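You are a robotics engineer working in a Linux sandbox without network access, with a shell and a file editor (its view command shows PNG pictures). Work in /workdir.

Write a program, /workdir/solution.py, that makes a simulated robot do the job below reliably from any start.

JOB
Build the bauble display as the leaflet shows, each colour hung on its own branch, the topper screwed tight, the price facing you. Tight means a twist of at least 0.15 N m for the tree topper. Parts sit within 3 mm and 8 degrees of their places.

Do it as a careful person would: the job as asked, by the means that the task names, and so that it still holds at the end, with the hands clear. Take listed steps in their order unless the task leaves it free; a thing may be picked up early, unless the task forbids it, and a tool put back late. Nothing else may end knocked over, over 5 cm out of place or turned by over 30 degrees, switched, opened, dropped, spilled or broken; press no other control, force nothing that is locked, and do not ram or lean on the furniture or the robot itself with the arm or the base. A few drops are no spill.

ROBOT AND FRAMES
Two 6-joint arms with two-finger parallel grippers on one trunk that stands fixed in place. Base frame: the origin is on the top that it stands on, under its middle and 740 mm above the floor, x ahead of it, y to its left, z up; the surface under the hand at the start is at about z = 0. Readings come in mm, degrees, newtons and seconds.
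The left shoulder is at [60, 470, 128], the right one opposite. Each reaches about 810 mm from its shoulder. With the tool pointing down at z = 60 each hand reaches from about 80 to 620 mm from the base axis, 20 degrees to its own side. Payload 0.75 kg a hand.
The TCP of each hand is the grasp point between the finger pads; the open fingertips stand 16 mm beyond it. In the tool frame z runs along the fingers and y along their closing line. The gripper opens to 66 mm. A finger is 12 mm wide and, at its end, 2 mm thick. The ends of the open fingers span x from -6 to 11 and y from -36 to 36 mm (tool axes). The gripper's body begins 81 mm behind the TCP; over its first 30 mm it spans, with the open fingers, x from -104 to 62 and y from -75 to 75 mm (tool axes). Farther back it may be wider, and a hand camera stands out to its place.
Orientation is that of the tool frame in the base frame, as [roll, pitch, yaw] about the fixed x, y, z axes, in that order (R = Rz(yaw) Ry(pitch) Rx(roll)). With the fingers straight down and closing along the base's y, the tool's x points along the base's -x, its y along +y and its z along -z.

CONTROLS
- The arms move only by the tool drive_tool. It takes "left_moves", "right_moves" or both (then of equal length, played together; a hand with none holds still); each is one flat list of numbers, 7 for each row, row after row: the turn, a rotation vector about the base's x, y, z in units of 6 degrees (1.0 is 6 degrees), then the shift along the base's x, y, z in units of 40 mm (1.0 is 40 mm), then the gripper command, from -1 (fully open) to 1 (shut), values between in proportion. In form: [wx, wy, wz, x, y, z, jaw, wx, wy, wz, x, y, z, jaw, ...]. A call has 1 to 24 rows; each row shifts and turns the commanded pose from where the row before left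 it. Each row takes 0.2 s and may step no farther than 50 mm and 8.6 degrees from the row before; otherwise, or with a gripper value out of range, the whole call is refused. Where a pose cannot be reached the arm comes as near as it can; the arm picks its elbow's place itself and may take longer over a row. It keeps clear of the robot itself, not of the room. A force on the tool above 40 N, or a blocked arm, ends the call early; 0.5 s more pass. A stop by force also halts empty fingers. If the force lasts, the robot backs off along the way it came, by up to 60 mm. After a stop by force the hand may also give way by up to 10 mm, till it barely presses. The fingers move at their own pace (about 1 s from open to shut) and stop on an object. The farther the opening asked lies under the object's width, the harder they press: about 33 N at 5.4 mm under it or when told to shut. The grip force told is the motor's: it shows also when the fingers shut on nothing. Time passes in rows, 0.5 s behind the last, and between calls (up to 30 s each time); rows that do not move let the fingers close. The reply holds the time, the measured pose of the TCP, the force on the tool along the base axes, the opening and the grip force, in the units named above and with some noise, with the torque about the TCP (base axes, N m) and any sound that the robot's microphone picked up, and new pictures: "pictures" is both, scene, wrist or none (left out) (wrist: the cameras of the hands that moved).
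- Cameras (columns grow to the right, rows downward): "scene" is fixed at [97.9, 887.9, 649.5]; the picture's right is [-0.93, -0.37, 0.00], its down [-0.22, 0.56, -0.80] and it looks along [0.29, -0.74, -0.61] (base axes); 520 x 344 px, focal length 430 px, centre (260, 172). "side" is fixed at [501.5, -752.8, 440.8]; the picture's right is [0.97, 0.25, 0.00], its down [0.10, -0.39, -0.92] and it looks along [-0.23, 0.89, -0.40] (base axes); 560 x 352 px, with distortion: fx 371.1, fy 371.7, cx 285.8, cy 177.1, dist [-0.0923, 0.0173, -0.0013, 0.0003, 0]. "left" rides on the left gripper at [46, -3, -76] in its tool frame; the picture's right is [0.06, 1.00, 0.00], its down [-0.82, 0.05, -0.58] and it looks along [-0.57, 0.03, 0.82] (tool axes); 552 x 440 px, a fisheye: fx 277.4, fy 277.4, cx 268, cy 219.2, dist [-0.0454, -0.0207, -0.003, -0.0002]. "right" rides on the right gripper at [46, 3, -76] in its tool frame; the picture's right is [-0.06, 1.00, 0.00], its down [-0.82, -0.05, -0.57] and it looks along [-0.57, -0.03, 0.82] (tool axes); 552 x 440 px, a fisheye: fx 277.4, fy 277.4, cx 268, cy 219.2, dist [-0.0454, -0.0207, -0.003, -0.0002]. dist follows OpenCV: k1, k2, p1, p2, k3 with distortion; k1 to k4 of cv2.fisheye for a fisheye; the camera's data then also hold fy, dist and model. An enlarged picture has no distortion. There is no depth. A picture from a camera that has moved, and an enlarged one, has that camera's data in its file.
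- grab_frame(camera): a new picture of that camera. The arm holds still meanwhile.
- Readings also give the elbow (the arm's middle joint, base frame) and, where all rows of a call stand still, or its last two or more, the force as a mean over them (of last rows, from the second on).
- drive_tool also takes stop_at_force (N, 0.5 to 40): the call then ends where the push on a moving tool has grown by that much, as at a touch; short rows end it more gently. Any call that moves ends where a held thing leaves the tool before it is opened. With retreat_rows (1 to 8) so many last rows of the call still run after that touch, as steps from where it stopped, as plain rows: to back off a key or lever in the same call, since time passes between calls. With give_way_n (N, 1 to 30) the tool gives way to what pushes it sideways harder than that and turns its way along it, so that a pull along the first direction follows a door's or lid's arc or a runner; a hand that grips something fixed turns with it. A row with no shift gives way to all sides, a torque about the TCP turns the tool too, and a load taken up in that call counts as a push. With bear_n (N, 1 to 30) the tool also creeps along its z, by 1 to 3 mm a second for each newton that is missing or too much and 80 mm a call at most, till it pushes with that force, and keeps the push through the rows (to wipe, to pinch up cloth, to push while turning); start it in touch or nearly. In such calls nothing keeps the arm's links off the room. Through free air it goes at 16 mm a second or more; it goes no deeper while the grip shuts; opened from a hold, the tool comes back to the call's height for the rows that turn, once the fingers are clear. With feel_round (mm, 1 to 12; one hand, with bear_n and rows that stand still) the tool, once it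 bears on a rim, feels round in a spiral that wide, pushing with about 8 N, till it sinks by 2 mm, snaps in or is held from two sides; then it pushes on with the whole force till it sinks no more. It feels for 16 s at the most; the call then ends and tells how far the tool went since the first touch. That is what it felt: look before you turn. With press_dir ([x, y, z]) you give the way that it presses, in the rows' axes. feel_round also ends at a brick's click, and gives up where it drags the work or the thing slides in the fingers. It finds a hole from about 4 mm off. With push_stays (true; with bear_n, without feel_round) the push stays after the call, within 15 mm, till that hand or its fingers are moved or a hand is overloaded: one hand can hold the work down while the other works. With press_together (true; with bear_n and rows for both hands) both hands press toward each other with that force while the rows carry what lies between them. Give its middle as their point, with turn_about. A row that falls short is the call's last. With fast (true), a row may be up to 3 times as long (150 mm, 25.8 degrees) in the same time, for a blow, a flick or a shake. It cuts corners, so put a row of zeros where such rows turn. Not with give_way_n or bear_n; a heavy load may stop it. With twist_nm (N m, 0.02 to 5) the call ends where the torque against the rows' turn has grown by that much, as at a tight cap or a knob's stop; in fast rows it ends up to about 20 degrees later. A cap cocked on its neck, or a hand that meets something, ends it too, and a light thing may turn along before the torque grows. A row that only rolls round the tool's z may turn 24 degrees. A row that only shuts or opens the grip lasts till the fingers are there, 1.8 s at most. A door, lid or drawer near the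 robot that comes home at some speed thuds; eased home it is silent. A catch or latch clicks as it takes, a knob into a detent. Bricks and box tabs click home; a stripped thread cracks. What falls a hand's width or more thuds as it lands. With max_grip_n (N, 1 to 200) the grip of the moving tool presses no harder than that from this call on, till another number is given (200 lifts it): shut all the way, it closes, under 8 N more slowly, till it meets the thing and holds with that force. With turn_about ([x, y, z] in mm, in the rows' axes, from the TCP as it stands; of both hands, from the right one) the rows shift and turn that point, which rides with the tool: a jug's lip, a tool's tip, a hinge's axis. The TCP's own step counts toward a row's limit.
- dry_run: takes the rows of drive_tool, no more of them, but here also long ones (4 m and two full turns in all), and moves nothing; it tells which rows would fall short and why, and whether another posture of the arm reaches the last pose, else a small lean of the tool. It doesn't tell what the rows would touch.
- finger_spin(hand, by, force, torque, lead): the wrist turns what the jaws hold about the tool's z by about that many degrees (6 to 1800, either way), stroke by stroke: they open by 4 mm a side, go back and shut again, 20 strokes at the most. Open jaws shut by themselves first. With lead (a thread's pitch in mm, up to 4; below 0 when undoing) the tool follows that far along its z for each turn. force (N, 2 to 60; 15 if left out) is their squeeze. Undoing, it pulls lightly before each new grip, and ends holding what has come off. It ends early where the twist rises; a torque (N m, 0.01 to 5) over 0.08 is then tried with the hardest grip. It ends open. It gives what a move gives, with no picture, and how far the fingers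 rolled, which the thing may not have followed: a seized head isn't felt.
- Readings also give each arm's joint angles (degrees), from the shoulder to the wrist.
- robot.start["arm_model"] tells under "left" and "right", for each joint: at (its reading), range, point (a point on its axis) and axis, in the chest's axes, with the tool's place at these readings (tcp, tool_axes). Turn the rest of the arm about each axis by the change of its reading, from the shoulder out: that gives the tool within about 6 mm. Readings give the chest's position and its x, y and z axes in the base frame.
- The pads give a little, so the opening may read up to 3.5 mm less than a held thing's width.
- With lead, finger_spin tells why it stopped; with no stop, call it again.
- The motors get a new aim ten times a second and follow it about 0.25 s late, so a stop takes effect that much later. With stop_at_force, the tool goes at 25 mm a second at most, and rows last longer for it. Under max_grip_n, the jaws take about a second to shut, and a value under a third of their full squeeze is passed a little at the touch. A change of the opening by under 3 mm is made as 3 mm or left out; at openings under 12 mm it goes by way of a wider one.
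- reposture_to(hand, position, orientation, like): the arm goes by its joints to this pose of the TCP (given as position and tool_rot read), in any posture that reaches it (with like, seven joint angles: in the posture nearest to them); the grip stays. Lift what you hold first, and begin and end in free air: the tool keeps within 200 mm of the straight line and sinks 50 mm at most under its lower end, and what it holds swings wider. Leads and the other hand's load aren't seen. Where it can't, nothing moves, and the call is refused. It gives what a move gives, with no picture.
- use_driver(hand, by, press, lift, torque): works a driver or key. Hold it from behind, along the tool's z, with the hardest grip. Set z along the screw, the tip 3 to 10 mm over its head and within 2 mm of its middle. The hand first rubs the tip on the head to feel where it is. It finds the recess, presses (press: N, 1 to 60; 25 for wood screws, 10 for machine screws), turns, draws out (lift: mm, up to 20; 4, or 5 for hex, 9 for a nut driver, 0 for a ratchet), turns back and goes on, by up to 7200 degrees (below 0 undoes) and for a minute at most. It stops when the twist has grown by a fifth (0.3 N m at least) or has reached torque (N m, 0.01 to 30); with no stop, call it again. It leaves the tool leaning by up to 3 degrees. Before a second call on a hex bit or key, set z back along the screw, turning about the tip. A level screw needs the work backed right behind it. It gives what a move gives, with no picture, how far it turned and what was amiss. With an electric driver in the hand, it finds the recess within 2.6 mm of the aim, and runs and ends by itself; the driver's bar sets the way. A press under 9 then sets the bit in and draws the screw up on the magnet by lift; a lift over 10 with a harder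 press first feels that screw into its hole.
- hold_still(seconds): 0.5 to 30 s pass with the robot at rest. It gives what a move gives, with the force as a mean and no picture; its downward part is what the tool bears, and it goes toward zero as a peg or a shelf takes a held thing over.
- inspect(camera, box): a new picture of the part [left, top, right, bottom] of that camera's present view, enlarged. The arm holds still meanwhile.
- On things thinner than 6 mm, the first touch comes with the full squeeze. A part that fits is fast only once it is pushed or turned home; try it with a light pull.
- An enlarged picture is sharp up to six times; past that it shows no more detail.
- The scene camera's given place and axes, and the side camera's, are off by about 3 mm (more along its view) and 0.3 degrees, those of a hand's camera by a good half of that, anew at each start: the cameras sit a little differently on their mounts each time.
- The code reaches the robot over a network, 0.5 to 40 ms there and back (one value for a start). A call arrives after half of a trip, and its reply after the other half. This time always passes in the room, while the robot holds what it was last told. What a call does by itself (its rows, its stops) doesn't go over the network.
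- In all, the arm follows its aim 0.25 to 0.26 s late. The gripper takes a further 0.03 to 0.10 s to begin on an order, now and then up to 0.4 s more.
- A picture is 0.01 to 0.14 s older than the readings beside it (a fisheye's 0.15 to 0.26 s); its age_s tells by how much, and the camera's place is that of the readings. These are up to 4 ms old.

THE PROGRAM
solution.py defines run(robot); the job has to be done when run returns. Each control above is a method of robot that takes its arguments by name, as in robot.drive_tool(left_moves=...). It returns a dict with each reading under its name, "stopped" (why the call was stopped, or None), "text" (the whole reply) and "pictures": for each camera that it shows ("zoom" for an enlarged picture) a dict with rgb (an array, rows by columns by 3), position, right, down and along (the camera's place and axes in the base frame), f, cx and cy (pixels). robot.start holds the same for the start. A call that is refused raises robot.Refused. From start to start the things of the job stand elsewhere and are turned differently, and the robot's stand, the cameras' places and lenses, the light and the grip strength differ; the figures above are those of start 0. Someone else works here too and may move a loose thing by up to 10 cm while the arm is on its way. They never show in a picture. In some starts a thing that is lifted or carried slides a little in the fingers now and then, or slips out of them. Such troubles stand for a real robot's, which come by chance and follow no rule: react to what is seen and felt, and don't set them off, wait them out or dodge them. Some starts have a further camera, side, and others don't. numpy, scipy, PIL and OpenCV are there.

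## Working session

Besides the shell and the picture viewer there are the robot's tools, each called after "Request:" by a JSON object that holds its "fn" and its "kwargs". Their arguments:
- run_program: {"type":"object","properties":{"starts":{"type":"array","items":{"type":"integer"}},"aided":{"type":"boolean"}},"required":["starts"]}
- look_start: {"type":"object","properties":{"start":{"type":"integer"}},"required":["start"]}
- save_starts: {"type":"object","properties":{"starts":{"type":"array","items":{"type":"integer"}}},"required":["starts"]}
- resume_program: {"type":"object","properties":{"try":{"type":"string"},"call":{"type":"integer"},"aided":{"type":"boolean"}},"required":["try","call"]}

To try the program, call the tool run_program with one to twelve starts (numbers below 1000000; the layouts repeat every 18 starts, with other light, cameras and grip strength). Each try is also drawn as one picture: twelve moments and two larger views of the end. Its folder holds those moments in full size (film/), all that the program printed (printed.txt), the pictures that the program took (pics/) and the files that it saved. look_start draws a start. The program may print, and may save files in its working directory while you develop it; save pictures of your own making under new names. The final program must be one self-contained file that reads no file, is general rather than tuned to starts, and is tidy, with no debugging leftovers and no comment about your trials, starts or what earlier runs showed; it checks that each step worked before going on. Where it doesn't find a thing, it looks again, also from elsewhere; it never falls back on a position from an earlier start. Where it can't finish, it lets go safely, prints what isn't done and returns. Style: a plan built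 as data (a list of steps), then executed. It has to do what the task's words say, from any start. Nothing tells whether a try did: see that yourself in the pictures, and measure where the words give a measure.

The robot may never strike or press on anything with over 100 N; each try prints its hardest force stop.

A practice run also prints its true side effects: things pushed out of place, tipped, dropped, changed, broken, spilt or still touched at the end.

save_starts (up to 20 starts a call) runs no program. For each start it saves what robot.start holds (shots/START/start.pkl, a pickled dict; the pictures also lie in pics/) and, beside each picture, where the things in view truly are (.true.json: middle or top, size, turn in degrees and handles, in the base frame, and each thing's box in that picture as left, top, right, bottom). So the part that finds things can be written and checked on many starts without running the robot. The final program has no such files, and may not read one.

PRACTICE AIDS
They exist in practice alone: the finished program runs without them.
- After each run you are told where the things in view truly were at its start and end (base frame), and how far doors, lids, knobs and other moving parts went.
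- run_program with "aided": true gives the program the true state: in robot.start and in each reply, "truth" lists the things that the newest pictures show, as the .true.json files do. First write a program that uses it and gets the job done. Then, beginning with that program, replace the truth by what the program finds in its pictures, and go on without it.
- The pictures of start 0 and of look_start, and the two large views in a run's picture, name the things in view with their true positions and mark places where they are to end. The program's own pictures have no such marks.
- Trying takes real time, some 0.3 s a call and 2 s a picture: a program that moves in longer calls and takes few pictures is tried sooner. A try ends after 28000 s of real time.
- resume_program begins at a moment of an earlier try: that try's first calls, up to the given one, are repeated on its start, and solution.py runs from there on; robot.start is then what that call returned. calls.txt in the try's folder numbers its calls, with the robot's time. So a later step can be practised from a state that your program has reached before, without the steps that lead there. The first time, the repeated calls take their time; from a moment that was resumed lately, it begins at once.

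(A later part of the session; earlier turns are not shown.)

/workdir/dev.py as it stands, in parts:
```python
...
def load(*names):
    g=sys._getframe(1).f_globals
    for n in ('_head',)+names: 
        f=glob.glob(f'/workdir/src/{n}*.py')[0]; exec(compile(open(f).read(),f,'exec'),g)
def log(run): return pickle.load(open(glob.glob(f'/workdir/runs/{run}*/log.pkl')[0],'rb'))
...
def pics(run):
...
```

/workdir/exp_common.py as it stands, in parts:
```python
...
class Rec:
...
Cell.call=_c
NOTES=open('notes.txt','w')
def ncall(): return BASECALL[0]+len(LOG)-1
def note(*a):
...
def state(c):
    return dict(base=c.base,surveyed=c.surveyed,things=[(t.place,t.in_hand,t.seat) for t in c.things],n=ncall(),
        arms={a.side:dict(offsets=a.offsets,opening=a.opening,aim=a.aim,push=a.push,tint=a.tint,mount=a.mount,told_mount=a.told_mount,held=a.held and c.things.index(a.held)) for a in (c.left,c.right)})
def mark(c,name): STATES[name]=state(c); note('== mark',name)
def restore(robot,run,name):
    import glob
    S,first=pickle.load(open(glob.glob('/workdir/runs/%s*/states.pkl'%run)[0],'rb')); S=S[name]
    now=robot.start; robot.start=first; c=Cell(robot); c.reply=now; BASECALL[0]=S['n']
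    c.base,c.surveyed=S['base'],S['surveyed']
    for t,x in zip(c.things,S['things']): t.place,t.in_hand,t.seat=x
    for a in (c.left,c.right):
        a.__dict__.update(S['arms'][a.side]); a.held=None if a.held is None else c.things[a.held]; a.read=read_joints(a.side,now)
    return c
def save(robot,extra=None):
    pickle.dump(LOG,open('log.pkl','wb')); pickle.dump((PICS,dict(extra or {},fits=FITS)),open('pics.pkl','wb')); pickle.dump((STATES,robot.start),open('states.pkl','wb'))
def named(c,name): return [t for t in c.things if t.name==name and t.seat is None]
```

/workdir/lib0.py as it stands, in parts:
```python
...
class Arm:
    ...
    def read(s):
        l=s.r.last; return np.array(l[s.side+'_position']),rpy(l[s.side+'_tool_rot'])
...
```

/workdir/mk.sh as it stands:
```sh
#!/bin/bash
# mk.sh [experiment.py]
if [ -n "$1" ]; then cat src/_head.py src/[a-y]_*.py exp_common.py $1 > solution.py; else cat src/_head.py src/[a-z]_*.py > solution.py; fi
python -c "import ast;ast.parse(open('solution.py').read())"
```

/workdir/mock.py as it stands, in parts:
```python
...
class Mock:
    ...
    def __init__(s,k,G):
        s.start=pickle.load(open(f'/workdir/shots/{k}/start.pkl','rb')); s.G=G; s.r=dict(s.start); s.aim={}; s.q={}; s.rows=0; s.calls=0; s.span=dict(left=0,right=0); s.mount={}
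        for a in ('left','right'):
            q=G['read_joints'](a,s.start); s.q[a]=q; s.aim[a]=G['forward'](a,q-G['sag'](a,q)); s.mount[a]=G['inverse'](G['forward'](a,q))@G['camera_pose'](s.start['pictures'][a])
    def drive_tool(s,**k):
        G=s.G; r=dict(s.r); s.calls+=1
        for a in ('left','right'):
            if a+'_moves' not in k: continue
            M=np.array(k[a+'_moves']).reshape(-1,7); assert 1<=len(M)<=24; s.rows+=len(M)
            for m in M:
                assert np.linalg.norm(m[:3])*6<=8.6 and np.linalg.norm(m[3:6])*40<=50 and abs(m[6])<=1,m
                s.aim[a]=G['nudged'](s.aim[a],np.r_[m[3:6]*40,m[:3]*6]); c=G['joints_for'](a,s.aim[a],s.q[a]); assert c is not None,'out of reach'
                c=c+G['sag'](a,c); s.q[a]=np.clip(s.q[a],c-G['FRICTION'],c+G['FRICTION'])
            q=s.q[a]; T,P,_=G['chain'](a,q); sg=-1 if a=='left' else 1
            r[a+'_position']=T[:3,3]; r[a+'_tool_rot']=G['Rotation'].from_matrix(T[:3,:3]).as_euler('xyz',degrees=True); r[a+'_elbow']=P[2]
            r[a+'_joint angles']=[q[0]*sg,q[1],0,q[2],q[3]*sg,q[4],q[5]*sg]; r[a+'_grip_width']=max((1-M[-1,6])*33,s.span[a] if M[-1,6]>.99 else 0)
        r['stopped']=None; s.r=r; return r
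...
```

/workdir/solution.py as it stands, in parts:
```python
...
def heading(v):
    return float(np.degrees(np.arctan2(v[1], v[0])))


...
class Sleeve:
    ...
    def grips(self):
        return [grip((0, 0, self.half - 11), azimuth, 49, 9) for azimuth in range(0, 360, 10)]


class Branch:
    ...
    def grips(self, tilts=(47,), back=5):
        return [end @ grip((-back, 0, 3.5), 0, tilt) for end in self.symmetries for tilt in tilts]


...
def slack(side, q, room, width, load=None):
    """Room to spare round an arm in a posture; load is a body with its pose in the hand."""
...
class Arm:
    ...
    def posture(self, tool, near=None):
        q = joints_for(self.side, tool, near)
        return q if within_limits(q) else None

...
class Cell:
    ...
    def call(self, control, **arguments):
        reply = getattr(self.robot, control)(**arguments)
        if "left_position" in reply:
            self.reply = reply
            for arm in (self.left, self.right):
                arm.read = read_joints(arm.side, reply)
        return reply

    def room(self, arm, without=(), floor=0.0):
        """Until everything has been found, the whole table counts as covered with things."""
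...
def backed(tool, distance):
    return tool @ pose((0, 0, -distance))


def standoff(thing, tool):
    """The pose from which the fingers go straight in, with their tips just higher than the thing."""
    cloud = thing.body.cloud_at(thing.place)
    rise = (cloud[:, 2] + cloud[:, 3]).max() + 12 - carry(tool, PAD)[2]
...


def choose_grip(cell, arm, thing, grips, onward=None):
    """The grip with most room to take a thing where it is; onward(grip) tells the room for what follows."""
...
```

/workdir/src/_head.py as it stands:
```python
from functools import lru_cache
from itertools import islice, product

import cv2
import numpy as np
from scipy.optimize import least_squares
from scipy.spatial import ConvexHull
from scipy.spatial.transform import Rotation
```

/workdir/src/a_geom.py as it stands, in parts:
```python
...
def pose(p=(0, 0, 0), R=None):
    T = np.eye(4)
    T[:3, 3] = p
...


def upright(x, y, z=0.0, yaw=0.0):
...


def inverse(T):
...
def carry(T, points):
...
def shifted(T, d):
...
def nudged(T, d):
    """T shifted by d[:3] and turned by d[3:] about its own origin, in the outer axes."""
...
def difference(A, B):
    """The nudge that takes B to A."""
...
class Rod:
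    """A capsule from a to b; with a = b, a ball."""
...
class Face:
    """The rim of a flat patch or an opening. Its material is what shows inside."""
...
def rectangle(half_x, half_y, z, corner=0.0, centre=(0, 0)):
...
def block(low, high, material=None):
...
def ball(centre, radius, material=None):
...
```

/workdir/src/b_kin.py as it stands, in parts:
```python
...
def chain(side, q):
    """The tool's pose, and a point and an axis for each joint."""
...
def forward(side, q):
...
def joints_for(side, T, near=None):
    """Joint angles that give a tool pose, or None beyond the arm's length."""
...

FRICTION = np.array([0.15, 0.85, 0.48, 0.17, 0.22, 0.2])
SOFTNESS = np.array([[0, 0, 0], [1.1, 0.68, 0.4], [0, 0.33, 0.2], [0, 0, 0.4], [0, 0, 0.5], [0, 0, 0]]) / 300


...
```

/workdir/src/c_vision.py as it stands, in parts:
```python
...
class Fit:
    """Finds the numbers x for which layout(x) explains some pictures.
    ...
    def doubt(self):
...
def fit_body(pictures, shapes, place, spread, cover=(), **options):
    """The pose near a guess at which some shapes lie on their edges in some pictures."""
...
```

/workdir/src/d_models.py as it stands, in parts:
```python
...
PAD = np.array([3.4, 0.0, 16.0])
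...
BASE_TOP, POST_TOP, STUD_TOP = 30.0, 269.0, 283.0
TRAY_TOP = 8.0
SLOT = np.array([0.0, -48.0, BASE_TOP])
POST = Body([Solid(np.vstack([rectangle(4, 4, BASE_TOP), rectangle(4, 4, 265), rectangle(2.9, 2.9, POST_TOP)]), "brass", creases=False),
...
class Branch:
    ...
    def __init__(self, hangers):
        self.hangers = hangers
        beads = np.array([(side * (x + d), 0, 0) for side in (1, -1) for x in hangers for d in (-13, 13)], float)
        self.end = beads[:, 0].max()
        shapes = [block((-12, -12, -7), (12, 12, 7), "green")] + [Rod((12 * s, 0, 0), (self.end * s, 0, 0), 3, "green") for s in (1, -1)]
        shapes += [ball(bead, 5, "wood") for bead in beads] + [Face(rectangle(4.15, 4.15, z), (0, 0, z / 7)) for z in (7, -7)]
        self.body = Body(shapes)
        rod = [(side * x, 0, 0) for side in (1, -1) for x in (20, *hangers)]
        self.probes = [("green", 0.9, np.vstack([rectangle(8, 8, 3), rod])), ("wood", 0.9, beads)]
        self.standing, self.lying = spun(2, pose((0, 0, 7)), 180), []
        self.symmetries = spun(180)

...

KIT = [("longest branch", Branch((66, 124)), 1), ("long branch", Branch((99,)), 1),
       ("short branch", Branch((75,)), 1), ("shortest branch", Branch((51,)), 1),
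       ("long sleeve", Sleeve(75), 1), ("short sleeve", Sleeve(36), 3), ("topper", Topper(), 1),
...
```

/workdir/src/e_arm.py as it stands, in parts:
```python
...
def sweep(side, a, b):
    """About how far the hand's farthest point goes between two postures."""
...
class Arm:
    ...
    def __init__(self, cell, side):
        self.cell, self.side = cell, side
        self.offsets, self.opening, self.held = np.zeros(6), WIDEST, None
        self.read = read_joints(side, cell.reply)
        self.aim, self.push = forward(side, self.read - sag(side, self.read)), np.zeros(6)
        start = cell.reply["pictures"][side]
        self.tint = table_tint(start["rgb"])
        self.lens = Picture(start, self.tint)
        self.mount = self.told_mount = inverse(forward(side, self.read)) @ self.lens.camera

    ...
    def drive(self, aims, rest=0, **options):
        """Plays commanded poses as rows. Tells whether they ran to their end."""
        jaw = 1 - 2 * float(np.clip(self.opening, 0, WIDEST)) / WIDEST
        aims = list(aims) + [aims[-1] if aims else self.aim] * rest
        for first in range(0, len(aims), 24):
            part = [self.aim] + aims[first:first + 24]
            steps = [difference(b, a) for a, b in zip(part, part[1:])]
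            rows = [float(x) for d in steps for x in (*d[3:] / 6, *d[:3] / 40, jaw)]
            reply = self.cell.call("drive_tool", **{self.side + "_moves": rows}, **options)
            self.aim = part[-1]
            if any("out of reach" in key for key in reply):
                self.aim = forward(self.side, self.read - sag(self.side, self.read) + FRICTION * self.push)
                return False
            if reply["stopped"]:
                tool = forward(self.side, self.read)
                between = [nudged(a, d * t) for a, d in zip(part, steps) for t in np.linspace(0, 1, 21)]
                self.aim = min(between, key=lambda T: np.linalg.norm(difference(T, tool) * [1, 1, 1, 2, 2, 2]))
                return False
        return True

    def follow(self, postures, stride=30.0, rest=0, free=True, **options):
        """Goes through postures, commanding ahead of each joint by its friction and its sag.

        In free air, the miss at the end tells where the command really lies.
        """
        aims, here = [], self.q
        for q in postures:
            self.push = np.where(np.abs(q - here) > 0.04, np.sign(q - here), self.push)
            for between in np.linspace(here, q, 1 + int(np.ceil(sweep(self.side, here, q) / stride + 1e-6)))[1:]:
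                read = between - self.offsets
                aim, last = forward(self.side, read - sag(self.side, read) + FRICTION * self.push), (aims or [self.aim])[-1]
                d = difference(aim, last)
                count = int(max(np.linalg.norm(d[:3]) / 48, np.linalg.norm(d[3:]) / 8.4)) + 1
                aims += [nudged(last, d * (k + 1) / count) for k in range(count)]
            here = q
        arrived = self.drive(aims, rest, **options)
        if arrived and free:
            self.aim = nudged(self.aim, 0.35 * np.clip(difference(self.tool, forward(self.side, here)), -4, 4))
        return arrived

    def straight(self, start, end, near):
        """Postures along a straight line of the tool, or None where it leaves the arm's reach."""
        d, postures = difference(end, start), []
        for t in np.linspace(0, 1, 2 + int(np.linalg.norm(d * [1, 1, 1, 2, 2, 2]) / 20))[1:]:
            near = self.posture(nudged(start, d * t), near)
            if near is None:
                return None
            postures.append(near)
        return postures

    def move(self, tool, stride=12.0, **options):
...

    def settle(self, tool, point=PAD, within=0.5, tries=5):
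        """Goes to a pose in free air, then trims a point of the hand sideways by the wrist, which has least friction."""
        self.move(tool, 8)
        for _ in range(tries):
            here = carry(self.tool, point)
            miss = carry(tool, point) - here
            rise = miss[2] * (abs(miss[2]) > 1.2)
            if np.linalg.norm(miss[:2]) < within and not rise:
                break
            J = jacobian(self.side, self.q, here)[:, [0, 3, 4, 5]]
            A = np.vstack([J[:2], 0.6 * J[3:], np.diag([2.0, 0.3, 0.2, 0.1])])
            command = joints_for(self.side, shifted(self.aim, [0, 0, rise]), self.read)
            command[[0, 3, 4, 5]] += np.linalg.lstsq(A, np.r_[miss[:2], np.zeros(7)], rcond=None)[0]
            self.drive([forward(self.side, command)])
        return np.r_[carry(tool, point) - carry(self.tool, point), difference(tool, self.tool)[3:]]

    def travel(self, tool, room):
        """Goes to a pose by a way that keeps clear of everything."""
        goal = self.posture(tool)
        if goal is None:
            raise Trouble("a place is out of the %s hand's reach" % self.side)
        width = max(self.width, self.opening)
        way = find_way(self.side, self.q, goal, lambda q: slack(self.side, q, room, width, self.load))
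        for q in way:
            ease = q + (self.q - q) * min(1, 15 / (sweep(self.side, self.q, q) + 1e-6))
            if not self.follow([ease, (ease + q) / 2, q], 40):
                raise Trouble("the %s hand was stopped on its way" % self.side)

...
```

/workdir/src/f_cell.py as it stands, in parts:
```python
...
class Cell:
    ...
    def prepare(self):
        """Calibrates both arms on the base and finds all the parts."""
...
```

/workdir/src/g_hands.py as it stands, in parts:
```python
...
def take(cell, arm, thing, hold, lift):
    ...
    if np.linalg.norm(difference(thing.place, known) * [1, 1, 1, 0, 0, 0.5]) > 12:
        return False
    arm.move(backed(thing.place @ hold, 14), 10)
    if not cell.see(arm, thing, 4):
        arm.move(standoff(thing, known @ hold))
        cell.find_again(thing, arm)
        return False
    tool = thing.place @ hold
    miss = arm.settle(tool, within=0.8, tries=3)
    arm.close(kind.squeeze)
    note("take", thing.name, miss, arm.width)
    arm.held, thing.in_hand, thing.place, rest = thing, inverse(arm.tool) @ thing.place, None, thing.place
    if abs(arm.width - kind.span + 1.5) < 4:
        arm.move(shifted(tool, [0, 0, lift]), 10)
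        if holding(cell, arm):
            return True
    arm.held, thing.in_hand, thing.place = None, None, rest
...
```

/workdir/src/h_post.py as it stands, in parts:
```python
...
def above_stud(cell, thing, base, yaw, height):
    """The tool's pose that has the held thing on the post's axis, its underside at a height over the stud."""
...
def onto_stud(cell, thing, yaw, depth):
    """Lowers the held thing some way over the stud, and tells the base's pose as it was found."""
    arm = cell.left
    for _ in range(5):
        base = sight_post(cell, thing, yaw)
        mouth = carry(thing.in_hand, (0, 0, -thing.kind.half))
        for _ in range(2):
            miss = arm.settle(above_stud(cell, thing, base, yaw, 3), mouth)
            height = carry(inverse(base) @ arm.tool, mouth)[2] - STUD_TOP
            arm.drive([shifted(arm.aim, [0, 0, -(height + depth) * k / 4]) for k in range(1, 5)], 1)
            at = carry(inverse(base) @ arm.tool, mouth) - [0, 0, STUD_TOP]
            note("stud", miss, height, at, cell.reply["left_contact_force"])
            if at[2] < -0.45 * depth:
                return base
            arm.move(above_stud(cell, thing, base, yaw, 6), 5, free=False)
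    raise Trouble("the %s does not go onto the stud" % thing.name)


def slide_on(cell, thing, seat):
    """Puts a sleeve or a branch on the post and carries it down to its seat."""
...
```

View /workdir/v/a.png

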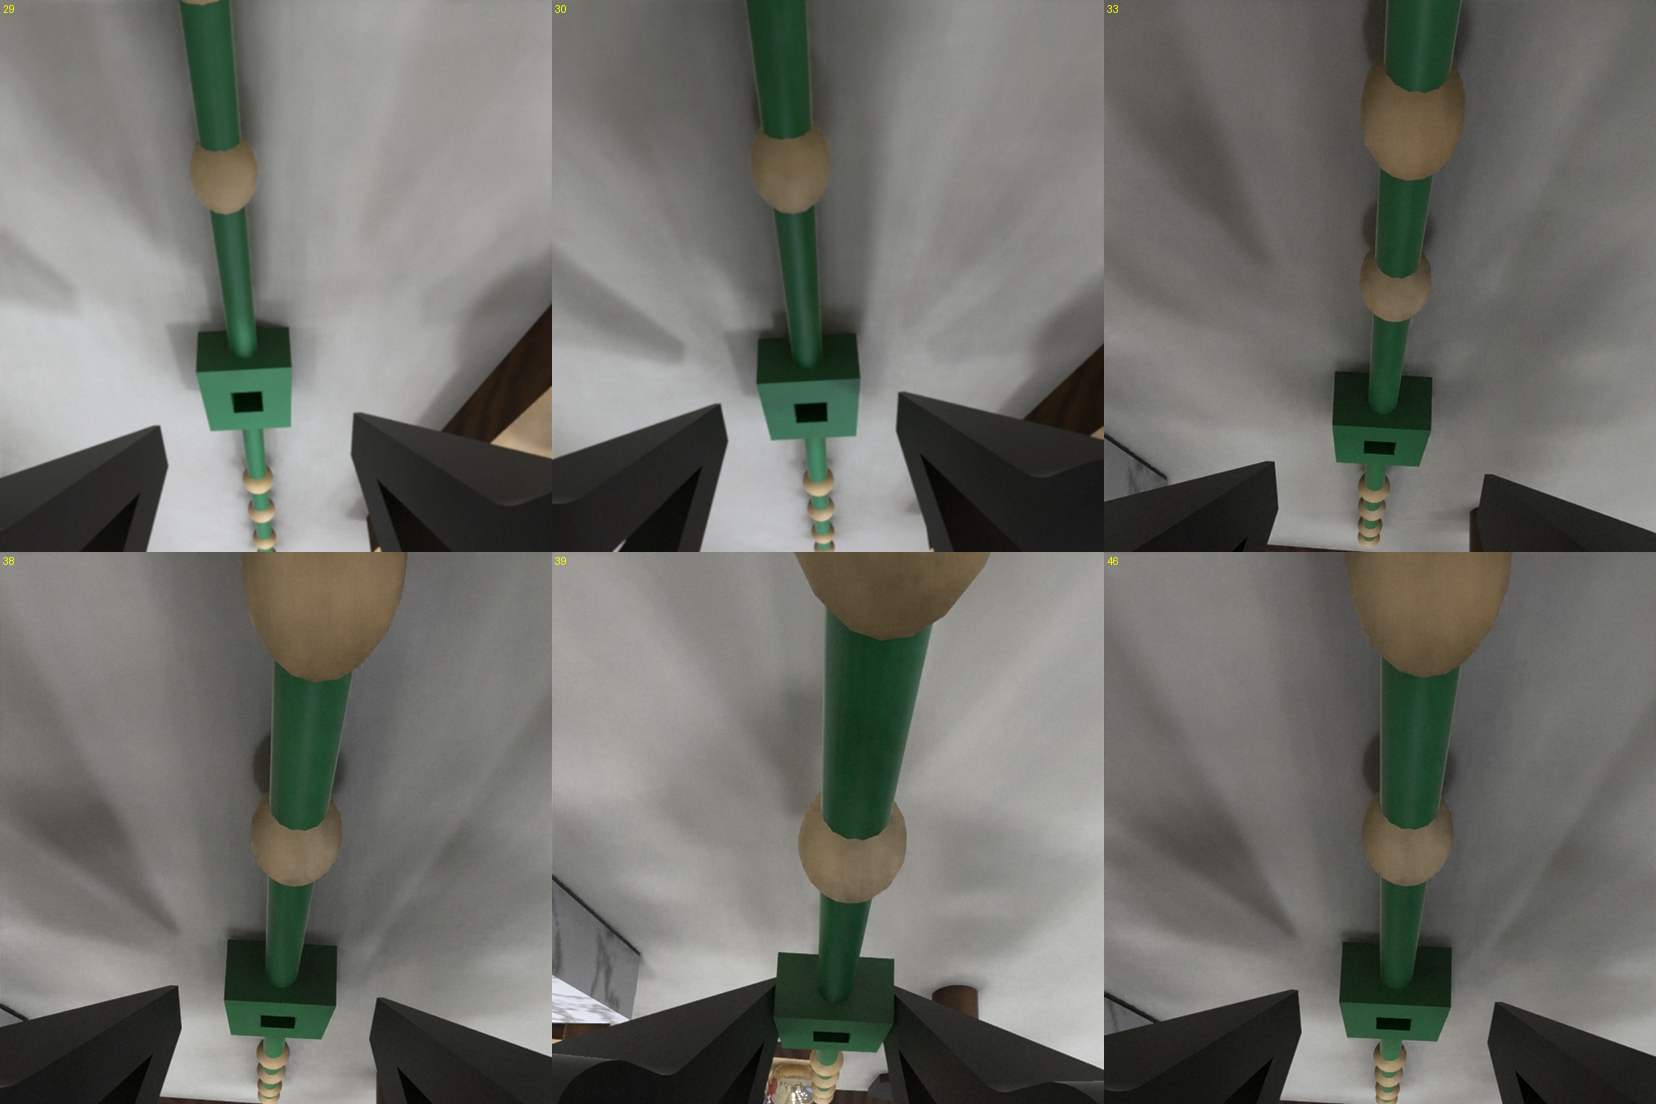

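```bash
cd /workdir; export OMP_NUM_THREADS=1 OPENBLAS_NUM_THREADS=1; cat > t23.py <<'E'
from dev import *
load('a_','b_','c_','d_')
P,X=pics('015')
S,_=pickle.load(open(glob.glob('runs/015*/states.pkl')[0],'rb'))
def core(rr,end=135): return [block((-12, -12, -7), (12, 12, 7), "green")] + [Rod((12 * s, 0, 0), (end * s, 0, 0), rr, "green") for s in (1, -1)]+ [Face(rectangle(4.15, 4.15, z), (0, 0, z / 7)) for z in (7, -7)]
XS=np.array([52,78,109.5,135.5])
def shapes(rb,rr,xs): return core(rr)+[ball((s*x,0,0),rb,'wood') for s in(1,-1) for x in xs]
p0=S['s0']['things'][0][0]; p1=upright(220,125,7,-90)
G={29:p0,30:p0,33:p1,34:p1,37:p1,38:p1,46:p1,39:shifted(p1,[0,0,40]),43:shifted(p1,[0,0,40])}
pl={}
for i,g in G.items():
    pl[i],f=fit_body([P[i]],shapes(5.9,3.25,XS),g,[5,5,2,.8,.8,10],slide=40,reaches=(14,10,6,4,2.5,2)); print(i,f.support,difference(pl[i],g))
for rb,rr in ((5.75,3.25),(6,3.25),(6,3.0),(6,3.5)):
    C=core(rr); B=[ball((0,0,0),rb,'wood')]
    def layout(x):
        out=[]
        for k,i in enumerate(G):
            T=inverse(P[i].camera)@nudged(pl[i],x[4+6*k:10+6*k])
            out.append((P[i],[(C,T)]+[(B,T@pose((s*(XS[j]+x[j]),0,0))) for s in(1,-1) for j in range(4)],P[i].cover))
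        return out
    f=Fit(layout,[2]*4+[2,2,2,1,1,1]*len(G),reaches=(10,6,4,2.5,2)); print(rb,rr,XS+f.x[:4],f.doubt()[:4],f.found.mean().round(3))
E
python t23.py
```

```text
29 [np.float64(0.8869346733668342)] [ 0.96  3.9   1.85  0.02 -0.24 -0.07]
30 [np.float64(0.8618266978922716)] [ 0.99  4.12  1.74  0.04 -0.28 -0.05]
33 [np.float64(0.8329621380846325)] [-0.11  4.48 -0.2  -0.34 -0.16 -0.53]
34 [np.float64(0.8406113537117904)] [-0.37  4.66 -0.23 -0.42 -0.24 -0.5 ]
37 [np.float64(0.8325892857142857)] [ 1.41  3.84 -0.47 -0.4  -0.19 -1.1 ]
38 [np.float64(0.8237885462555066)] [ 1.37  3.9  -0.31 -0.41 -0.2  -1.05]
46 [np.float64(0.8374164810690423)] [ 5.66  6.75 -0.42 -0.38 -0.2  -3.49]
39 [np.float64(0.6321243523316062)] [ 2.31  3.39  0.38 -0.47 -0.24 -1.13]
43 [np.float64(0.6430446194225722)] [ 3.81  3.72 -1.58 -0.57 -0.25 -1.01]
5.75 3.25 [ 51.81  77.75 109.69 135.5 ] [0.11 0.11 1.06 1.73] 0.773
6 3.25 [ 51.99  78.05 108.9  135.08] [0.08 0.09 0.87 1.56] 0.804
6 3.0 [ 51.96  78.06 108.84 135.02] [0.08 0.09 0.91 1.6 ] 0.676
6 3.5 [ 51.96  78.07 108.92 135.06] [0.09 0.1  0.9  1.57] 0.789
```

```bash
cd /workdir; python - <<'E'
import re
def sub(f,a,b,n=1):
    s=open(f).read(); assert s.count(a)>=1,(f,a); open(f,'w').write(s.replace(a,b) if n==0 else s.replace(a,b,n))
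sub('src/d_models.py','(self.end * s, 0, 0), 3, "green")','(self.end * s, 0, 0), ROD, "green")')
sub('src/d_models.py','ball(bead, 5, "wood")','ball(bead, BEAD, "wood")')
sub('src/d_models.py','Branch((66, 124)), 1), ("long branch", Branch((99,))','Branch((65, 122)), 1), ("long branch", Branch((98,))')
sub('src/d_models.py','Branch((75,)), 1), ("shortest branch", Branch((51,))','Branch((74,)), 1), ("shortest branch", Branch((50,))')
sub('src/d_models.py','TRAY_TOP = 8.0\n','ROD, BEAD = 3.3, 6.0\n')
s=open('src/b_kin.py').read(); i=s.index('\n\nFRICTION =')
s=s[:i].rstrip()+'''


class Trail:
    """How an arm's joints trail their commands: they sag under its weight and lag by their friction.

    A Kalman filter for each joint learns an offset of the command and a factor on the friction.
    """
    FRICTION = np.array([0.15, 0.5, 0.5, 0.14, 0.24, 0.19])
    FRICTION_PER_SAG = np.array([0, 0.5, 0.3, 0.3, 0.3, 0])
    SOFTNESS = np.array([[0, 0, 0], [1.1, 0.68, 0.4], [0, 0.33, 0.2], [0, 0, 0.4], [0, 0, 0.5], [0, 0, 0]]) / 300

    def __init__(self, side):
        self.side, self.push = side, np.zeros(6)
        self.state, self.doubt = np.tile([0.0, 1.0], (6, 1)), np.tile(np.diag([0.09, 0.09]), (6, 1, 1))

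    def terms(self, q):
        tool, points, axes = chain(self.side, q)
        links = np.array([points[2] - points[1], points[3] - points[2], tool[:3, 3] - points[3]])
        sag = (self.SOFTNESS * (axes @ np.cross(links, [0, 0, -1]).T)).sum(1)
        return sag, np.c_[np.ones(6), (self.FRICTION + self.FRICTION_PER_SAG * np.abs(sag)) * self.push]

    def aim(self, q):
        """The pose to command so that the joints, pushed as they are now, come to rest at q."""
        sag, terms = self.terms(q)
        return forward(self.side, q - sag + (terms * self.state).sum(1))

    def age(self, offset, friction=0.0):
        self.doubt = self.doubt + np.diag([offset, friction])

    def learn(self, q, aim, moved):
        sag, terms = self.terms(q)
        miss = joints_for(self.side, aim, q) - q + sag - (terms * self.state).sum(1)
        for j in np.flatnonzero(moved):
            shared = self.doubt[j] @ terms[j]
            gain = shared / (terms[j] @ shared + 0.03)
            self.state[j] += gain * np.clip(miss[j], -1, 1)
            self.doubt[j] -= np.outer(gain, shared)
'''
open('src/b_kin.py','w').write(s)
f='src/e_arm.py'
sub(f,'''        self.aim, self.push = forward(side, self.read - sag(side, self.read)), np.zeros(6)
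''','''        self.trail = Trail(side)
        self.aim = self.trail.aim(self.read)
''')
sub(f,'''                self.aim = forward(self.side, self.read - sag(self.side, self.read) + FRICTION * self.push)
                return False
''','''                self.aim = self.trail.aim(self.read)
                self.trail.age(1.0)
                return False
''')
sub(f,'''* [1, 1, 1, 2, 2, 2]))
                return False
''','''* [1, 1, 1, 2, 2, 2]))
                self.trail.age(1.0)
                return False
''')
s=open(f).read()
i=s.index('        aims, here = [], self.q\n'); j=s.index('    def straight')
s=s[:i]+'''        aims, start, here, step = [], self.q, self.q, np.zeros(6)
        for q in postures:
            step = q - here
            self.trail.push = np.where(np.abs(step) > 0.04, np.sign(step), self.trail.push)
            for between in np.linspace(here, q, 1 + int(np.ceil(sweep(self.side, here, q) / stride + 1e-6)))[1:]:
                aim, last = self.trail.aim(between - self.offsets), (aims or [self.aim])[-1]
                d = difference(aim, last)
                count = int(max(np.linalg.norm(d[:3]) / 48, np.linalg.norm(d[3:]) / 8.4)) + 1
                aims += [nudged(last, d * (k + 1) / count) for k in range(count)]
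            here = q
        arrived = self.drive(aims, rest, **options)
        moved = np.abs(self.q - start)
        self.trail.age(4e-4 * (1 + moved.max()), 2.5e-5 * moved.max())
        if arrived and free:
            self.trail.learn(self.read, self.aim, (moved > 0.12) & (np.abs(step) > 0.04))
        return arrived

'''+s[j:]
i=s.index('    def settle'); j=s.index('    def travel')
s=s[:i]+'''    def settle(self, tool, point=PAD):
        """Creeps up to a pose in free air, so that no joint has to turn back. Tells the miss at a point of the hand."""
        way = difference(self.tool, tool)
        left = np.linalg.norm(way[:3])
        for short in [d for d in (7, 3) if left > d + 3] + [0]:
            self.move(nudged(tool, way * short / left), 6)
        return carry(tool, point) - carry(self.tool, point)

'''+s[j:]
open(f,'w').write(s)
sub('src/g_hands.py','arm.settle(tool, within=0.8, tries=3)','arm.settle(tool)')
sub('exp_common.py','push=a.push','trail=(a.trail.push.copy(),a.trail.state.copy(),a.trail.doubt.copy())')
sub('exp_common.py',"a.__dict__.update(S['arms'][a.side]);","d=dict(S['arms'][a.side]); a.trail.push,a.trail.state,a.trail.doubt=d.pop('trail'); a.__dict__.update(d);")
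s=open('mock.py').read()
s=s.replace("G['sag'](a,q)","G['Trail'](a).terms(q)[0]").replace("c=c+G['sag'](a,c); s.q[a]=np.clip(s.q[a],c-G['FRICTION'],c+G['FRICTION'])","t=G['Trail'](a); t.push=np.ones(6); sg,F=t.terms(c); c=c+sg; s.q[a]=np.clip(s.q[a],c-F[:,1],c+F[:,1])")
open('mock.py','w').write(s)
E
grep -n "TRAY_TOP\|FRICTION\|sag(" src/*.py | grep -v b_kin
```

```text
(no output)
```

```bash
cd /workdir; python - <<'E'
f='src/h_post.py'; s=open(f).read()
i=s.index('        for _ in range(2):\n            miss'); j=s.index('            at = carry(inverse(base)')
s=s[:i]+'''        for _ in range(2):
            arm.move(above_stud(cell, thing, base, yaw, 8), 6)
            miss = arm.settle(above_stud(cell, thing, base, yaw, 3), mouth)
            arm.move(above_stud(cell, thing, base, yaw, -depth), 3, free=False, rest=1)
'''+s[j:]
s=s.replace('note("stud", miss, height, at,','note("stud", miss, at,').replace("arm.move(above_stud(cell, thing, base, yaw, 6), 5, free=False)","arm.move(above_stud(cell, thing, base, yaw, 14), 5, free=False)")
open(f,'w').write(s)
E
cat > e5.py <<'E'
def run(robot):
    robot=Rec(robot)
    try:
        c=Cell(robot); c.prepare()
        mark(c,'ready')
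        for k,(n,z,yaw) in enumerate([('long sleeve',67.5,0),('longest branch',112,0),('short sleeve',137,0),('long branch',162,90),('short sleeve',187,0),('short branch',212,0),('short sleeve',237,0),('shortest branch',262,90)]):
            slide_on(c,named(c,n)[0],upright(0,0,z,yaw)); mark(c,'p%d'%k); print('done',n)
    except Exception: print(traceback.format_exc()[-500:])
    finally: save(robot)
E
./mk.sh e5.py; export OMP_NUM_THREADS=1 OPENBLAS_NUM_THREADS=1; time python dry.py 0 5
```

```text
0 calls 230 rows 1194 12s done long sleeve | [ 170. -200.] 75 20 | done longest branch | done short sleeve | [ 170. -150.] 75 19 | done long branch | done short sleeve | done short branch | done short sleeve | done shortest branch
5 calls 229 rows 1287 14s done long sleeve | [195. 100.] -105 23 | done longest branch | done short sleeve | [ 270. -175.] -45 20 | done long branch | done short sleeve | [ 370. -175.] -45 22 | done short branch | done short sleeve | , thing)
    ~~~~~~~~~~^^^^^^^^^^^^^
  File "solution.py", line 1397, in bring_near
    raise Trouble("there is no room to take the " + thing.name)
Trouble: there is no room to take the shortest branch

During handling of the above exception, another exception occurred:

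Traceback (most recent call last):
  File "/workdir/dry.py", line 22, in go
    try: G['run'](m)
         ~~~~~~~~^^^
  File "solution.py", line 1556, in run
    except Exception: print(traceback.format_exc()[-500:])
                            ^^^^^^^^^^^^^^^^^^^^
AttributeError: type object 'T' has no attribute 'format_exc'

real	0m14.517s
user	0m25.715s
sys	0m0.178s
```

Request:
{"fn": "run_program", "kwargs": {"starts": [0]}}

```text
start 0: the program ran to its end; ended at 519 s after 351 calls; force stops 0; side effects: none; picture: runs/016_start0/film.png
truly, at the start (base frame, mm): marble base middle [373.0, 154.0, 141.0], turned -82.0 degrees; long sleeve middle [444.0, -2.0, 38.0], turned -101.0 degrees; longest branch middle [346.0, -242.0, 7.0], turned 13.0 degrees; hooked bauble middle [256.0, 486.0, 47.0], turned -98.0 degrees; hooked bauble middle [307.0, 418.0, 47.0], turned -98.0 degrees; hooked bauble middle [299.0, 359.0, 47.0], turned -98.0 degrees; hooked bauble middle [434.0, 462.0, 47.0], turned -98.0 degrees; short sleeve middle [158.0, 228.0, 18.0], turned -79.0 degrees; long branch middle [376.0, -155.0, 7.0], turned -4.0 degrees; hooked bauble middle [240.0, 367.0, 47.0], turned -98.0 degrees; hooked bauble middle [375.0, 470.0, 47.0], turned -98.0 degrees; short sleeve middle [355.0, 278.0, 18.0], turned -93.0 degrees; short branch middle [357.0, -102.0, 7.0], turned -1.0 degrees; hooked bauble middle [315.0, 478.0, 47.0], turned -98.0 degrees; hooked bauble middle [359.0, 351.0, 47.0], turned -98.0 degrees; short sleeve middle [401.0, 270.0, 18.0], turned -54.0 degrees
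truly, at the end (base frame, mm): marble base middle [373.0, 153.0, 141.0], turned -82.0 degrees; long sleeve middle [373.0, 153.0, 68.0], turned -98.0 degrees; longest branch middle [372.0, 153.0, 112.0], turned 98.0 degrees; hooked bauble middle [256.0, 486.0, 47.0], turned -98.0 degrees; hooked bauble middle [307.0, 418.0, 47.0], turned -98.0 degrees; hooked bauble middle [299.0, 359.0, 47.0], turned -98.0 degrees; hooked bauble middle [434.0, 462.0, 47.0], turned -98.0 degrees; short sleeve middle [158.0, 228.0, 18.0], turned -79.0 degrees; long branch middle [373.0, 154.0, 162.0], turned -172.0 degrees; hooked bauble middle [240.0, 367.0, 47.0], turned -98.0 degrees; hooked bauble middle [375.0, 470.0, 47.0], turned -98.0 degrees; short sleeve middle [372.0, 153.0, 137.0], turned -86.0 degrees; short branch middle [372.0, 153.0, 212.0], turned -82.0 degrees; hooked bauble middle [315.0, 478.0, 47.0], turned -98.0 degrees; hooked bauble middle [359.0, 351.0, 47.0], turned -98.0 degrees; short sleeve middle [372.0, 153.0, 187.0], turned 51.0 degrees
done long sleeve
done longest branch
done short sleeve
done long branch
done short sleeve
done short branch

       ~~~~^^^^^^^^^^^^^^^^^^^^^^^^^^^^^^
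  File "solution.py", line 1314, in take
    arm.travel(standoff(thing, known @ hold), cell.room(arm))
    ~~~~~~~~~~^^^^^^^^^^^^^^^^^^^^^^^^^^^^^^^^^^^^^^^^^^^^^^^
  File "solution.py", line 1023, in travel
    way = find_way(self.side, self.q, goal, lambda q: slack(self.side, q, room, width, self.load))
  File "solution.py", line 906, in find_way
    raise Trouble("no free way for the %s hand" % side)
<run_path>.Trouble: no free way for the left hand
```

```bash
cd /workdir; cut -c1-150 runs/016*/notes.txt | grep -v "match\|down" ; grep down runs/016*/notes.txt | cut -c1-120 | head -40
```

```text
68 == mark ready
81 take long sleeve [-0.9 -0.3 -0.2] 20.4
91 post pic26,27 sup 0.65/66,0.63/70 [-1.0 -0.3 1.5 0.0 -0.0 -0.0]
94 stud [0.6 0.3 -0.1] [-1.3 1.3 -10.6] [7.6 -15.2 10.0]
105 == mark p0
119 take longest branch [0.6 -0.7 1.2] 23.5
131 dry [220.0 125.0] -90 24
144 take longest branch [-1.1 0.1 0.8] 23.5
156 post pic36,37 sup 0.52/139,0.90/83 [-0.3 -0.1 0.8 -0.1 0.1 0.0]
159 stud [0.1 0.4 -1.6] [0.1 0.8 -9.6] [15.1 -6.8 6.2]
169 == mark p1
182 take short sleeve [1.0 -0.5 2.0] 20.4
193 post pic42,43 sup 0.92/124,0.65/124 [-1.0 -0.9 1.1 -0.0 -0.0 0.0]
196 stud [0.7 0.6 -0.3] [0.0 -0.8 -7.0] [7.5 -13.7 6.4]
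205 == mark p2
219 take long branch [0.3 0.2 -0.4] 23.5
231 dry [170.0 50.0] -45 16
243 take long branch [-0.1 0.1 -0.1] 23.5
254 post pic52,53 sup 0.57/161,0.78/101 [0.0 -0.7 0.6 -0.0 0.1 -0.0]
257 stud [-0.3 -0.1 -0.1] [-1.4 2.2 0.7] [5.8 -14.4 12.1]
261 stud [0.2 1.3 -1.6] [-1.0 1.5 0.6] [6.5 -15.8 13.0]
268 post pic54,55 sup 0.60/154,0.77/120 [-0.7 -0.8 0.9 -0.0 0.1 0.0]
271 stud [-0.3 -0.9 -0.7] [-0.2 -0.9 -9.1] [8.3 -14.8 7.0]
281 == mark p3
295 take short sleeve [0.2 0.0 -0.2] 20.7
307 post pic60,61 sup 0.82/123,0.89/123 [0.2 -1.2 0.2 0.0 0.1 0.1]
310 stud [-0.1 0.2 1.5] [0.7 -0.8 -11.8] [3.0 -2.9 7.3]
318 == mark p4
330 take short branch [-0.8 1.6 -4.1] 23.1
341 post pic66,67 sup 0.53/106,0.83/94 [-0.1 -0.5 0.6 0.0 0.2 0.0]
344 stud [-0.2 -0.7 0.5] [0.5 -1.3 -12.2] [4.5 -0.1 7.4]
351 == mark p5
95 down -25.0 0 [0.9 0.2 -0.1 0.2 -0.0 -0.0] [8.6 -16.0 8.7] None
96 down -62.8 0 [0.1 0.2 0.3 0.3 -0.1 -0.5] [9.1 -16.0 7.1] None
97 down -100.7 0 [0.6 0.0 0.7 0.3 -0.2 -0.0] [1.7 -2.6 7.3] None
98 down -138.5 0 [0.6 -0.1 1.2 0.5 -0.2 -0.2] [0.5 -1.9 7.5] None
99 down -176.3 0 [0.8 0.2 -0.2 0.2 0.0 -0.2] [0.1 3.7 3.6] None
100 down -214.2 0 [0.7 -0.0 2.0 0.1 -0.0 -0.2] [0.4 -0.4 6.2] None
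101 down -252.0 0 [0.4 -0.2 0.8 0.2 -0.2 -0.2] [0.3 0.3 6.6] None
160 down -25.0 0 [-1.0 -0.1 8.1 -0.6 -1.1 0.2] [11.6 -2.8 9.6] None
161 down -25.0 2 [0.1 -0.1 1.0 0.1 -0.2 -0.0] [2.1 1.8 7.2] None
162 down -63.0 0 [0.2 0.3 2.0 -0.1 0.1 0.2] [1.7 -1.2 6.4] None
163 down -101.0 0 [0.2 0.2 1.5 -0.2 -0.1 -0.1] [2.4 -1.1 6.8] None
164 down -139.0 0 [0.5 -0.0 2.6 -0.2 -0.2 -0.1] [0.4 3.4 8.0] None
165 down -177.0 0 [-0.0 -0.1 2.4 -0.2 -0.1 -0.2] [3.0 0.6 7.7] None
197 down -25.0 0 [0.7 0.9 -0.8 -0.1 0.1 0.0] [1.0 -4.6 7.7] None
198 down -59.5 0 [1.2 1.1 1.8 -0.1 -0.4 0.3] [2.3 -1.3 8.5] None
199 down -94.0 0 [1.2 0.7 2.2 0.1 -0.4 -0.1] [2.0 -2.0 7.2] None
200 down -128.5 0 [1.0 0.7 2.2 0.0 -0.5 -0.2] [1.8 -0.5 7.4] None
201 down -163.0 0 [1.2 0.9 2.4 0.1 -0.5 -0.0] [2.0 2.5 4.9] None
272 down -25.0 0 [1.6 0.1 9.6 0.1 -1.5 -0.2] [0.0 -8.9 20.2] None
273 down -25.0 2 [-1.0 0.2 8.7 -0.8 -0.6 -0.3] [-10.2 11.7 0.0] None
274 down -25.0 -2 [-1.2 0.0 0.3 0.2 -0.0 -0.4] [5.2 -16.0 6.1] None
275 down -59.0 0 [-0.8 0.2 0.1 0.2 -0.2 -0.2] [0.3 -1.3 6.9] None
276 down -93.0 0 [-0.7 0.6 -0.3 0.3 -0.1 -0.0] [-1.6 -2.9 7.1] None
277 down -127.0 0 [-0.6 0.6 -0.4 0.1 -0.1 -0.1] [-0.8 -4.2 6.9] None
311 down -25.0 0 [0.6 0.4 -0.6 -0.2 0.1 0.1] [-0.4 -1.9 7.3] None
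312 down -54.3 0 [-0.4 -0.2 2.3 -0.2 -0.1 -0.3] [0.8 -1.7 7.9] None
313 down -83.7 0 [-0.2 -0.4 1.9 -0.3 -0.1 0.1] [1.0 -1.2 8.2] None
314 down -113.0 0 [-0.7 -0.2 1.1 -0.1 -0.1 0.1] [1.5 -1.0 7.7] None
345 down -25.0 0 [-0.0 0.5 -0.0 0.2 -0.2 0.1] [1.7 -0.3 6.9] None
346 down -51.0 0 [0.0 0.4 0.7 -0.1 -0.0 0.2] [1.6 -0.4 7.2] None
347 down -77.0 0 [-0.1 0.5 0.2 -0.0 -0.1 0.0] [2.0 -0.8 6.7] None
```

View /workdir/runs/016_start0/film.png

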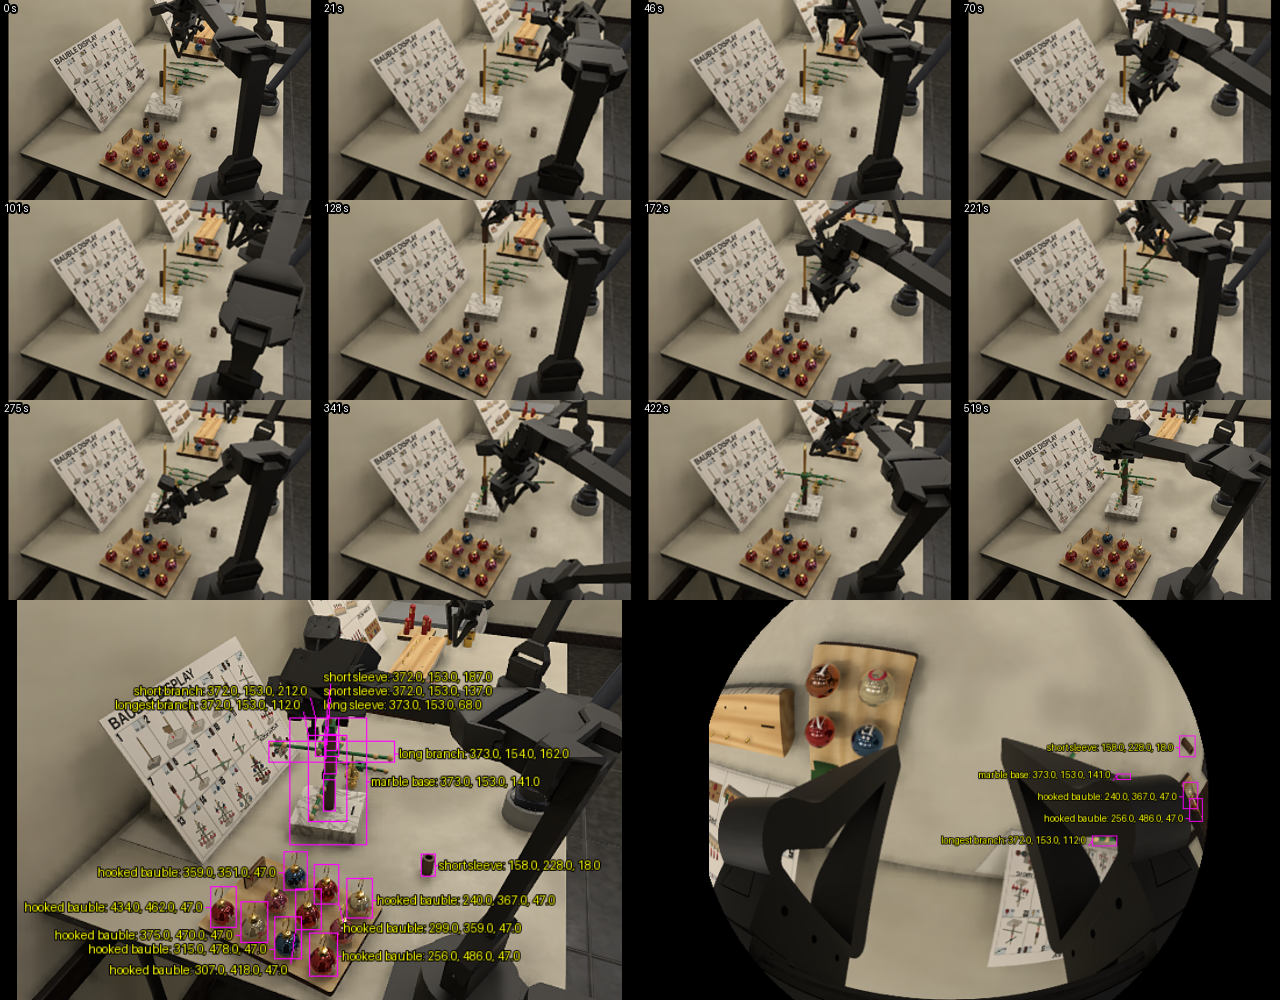

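```bash
cd /workdir; export OMP_NUM_THREADS=1 OPENBLAS_NUM_THREADS=1; cat > off.py <<'E'
# offline cell from a mark: c=cell(run,mark)
from dev import *
exec(compile(open('/workdir/solution.py').read().replace("NOTES=open('notes.txt','w')","NOTES=sys.stdout"),'solution.py','exec'))
np.set_printoptions(precision=1,suppress=True,linewidth=200)
def cell(run,name):
    S,_=pickle.load(open(glob.glob('/workdir/runs/%s*/states.pkl'%run)[0],'rb')); L=log(run); n=S[name]['n']-S[name].get('n0',0)
    while 'left_position' not in L[n][2]: n-=1
    class R: start=L[n][2]
    return restore(R,run,name)
E
sed -i "s/n=ncall(),/n=ncall(),n0=BASECALL[0],/" exp_common.py
cat > t24.py <<'E'
from off import *
c=cell('016','p5'); a=c.left; t=named(c,'short sleeve')[0]; print(t.place[:3,3])
hold=choose_grip(c,a,t,t.kind.grips()); T=standoff(t,t.place@hold); room=c.room(a); g=a.posture(T)
print(a.q,g,T[:3,3],heading(T[:3,2]))
f=lambda q:slack('left',q,room,40)
print(f(a.q),f(g)); print([round(f(q)) for q in np.linspace(a.q,g,30)])
for d in range(0,200,20): print(d,round(f(a.posture(backed(a.tool,d)))),round(max(-99,f(a.posture(shifted(a.tool,[0,0,d]))))),round(max(-99,f(a.posture(backed(T,d))))),round(max(-99,f(a.posture(shifted(T,[0,0,d]))))))
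E
python t24.py
```

```text
[162.4 228.4  17.7]
[-24.8  -6.8 104.6 -45.3  61.8  73.6] [ -81.4   26.6   99.6   15.5  100.5 -163.5] [155.  192.9  60.8] 78.28002981934084
19.820035052219286 19.56068938758598
[20, 8, 0, 1, 4, 4, 1, -10, -18, -24, -26, -26, -22, -25, -18, -12, -8, -17, -15, -11, -14, -11, -6, 1, 10, 19, 21, 19, 19, 20]
0 20 20 20 20
20 32 23 22 26
40 35 24 16 26
60 35 35 10 26
80 35 35 0 26
100 35 35 -14 26
120 35 35 -99 26
140 35 35 -99 -99
160 35 35 -99 -99
180 35 35 -99 -99
```

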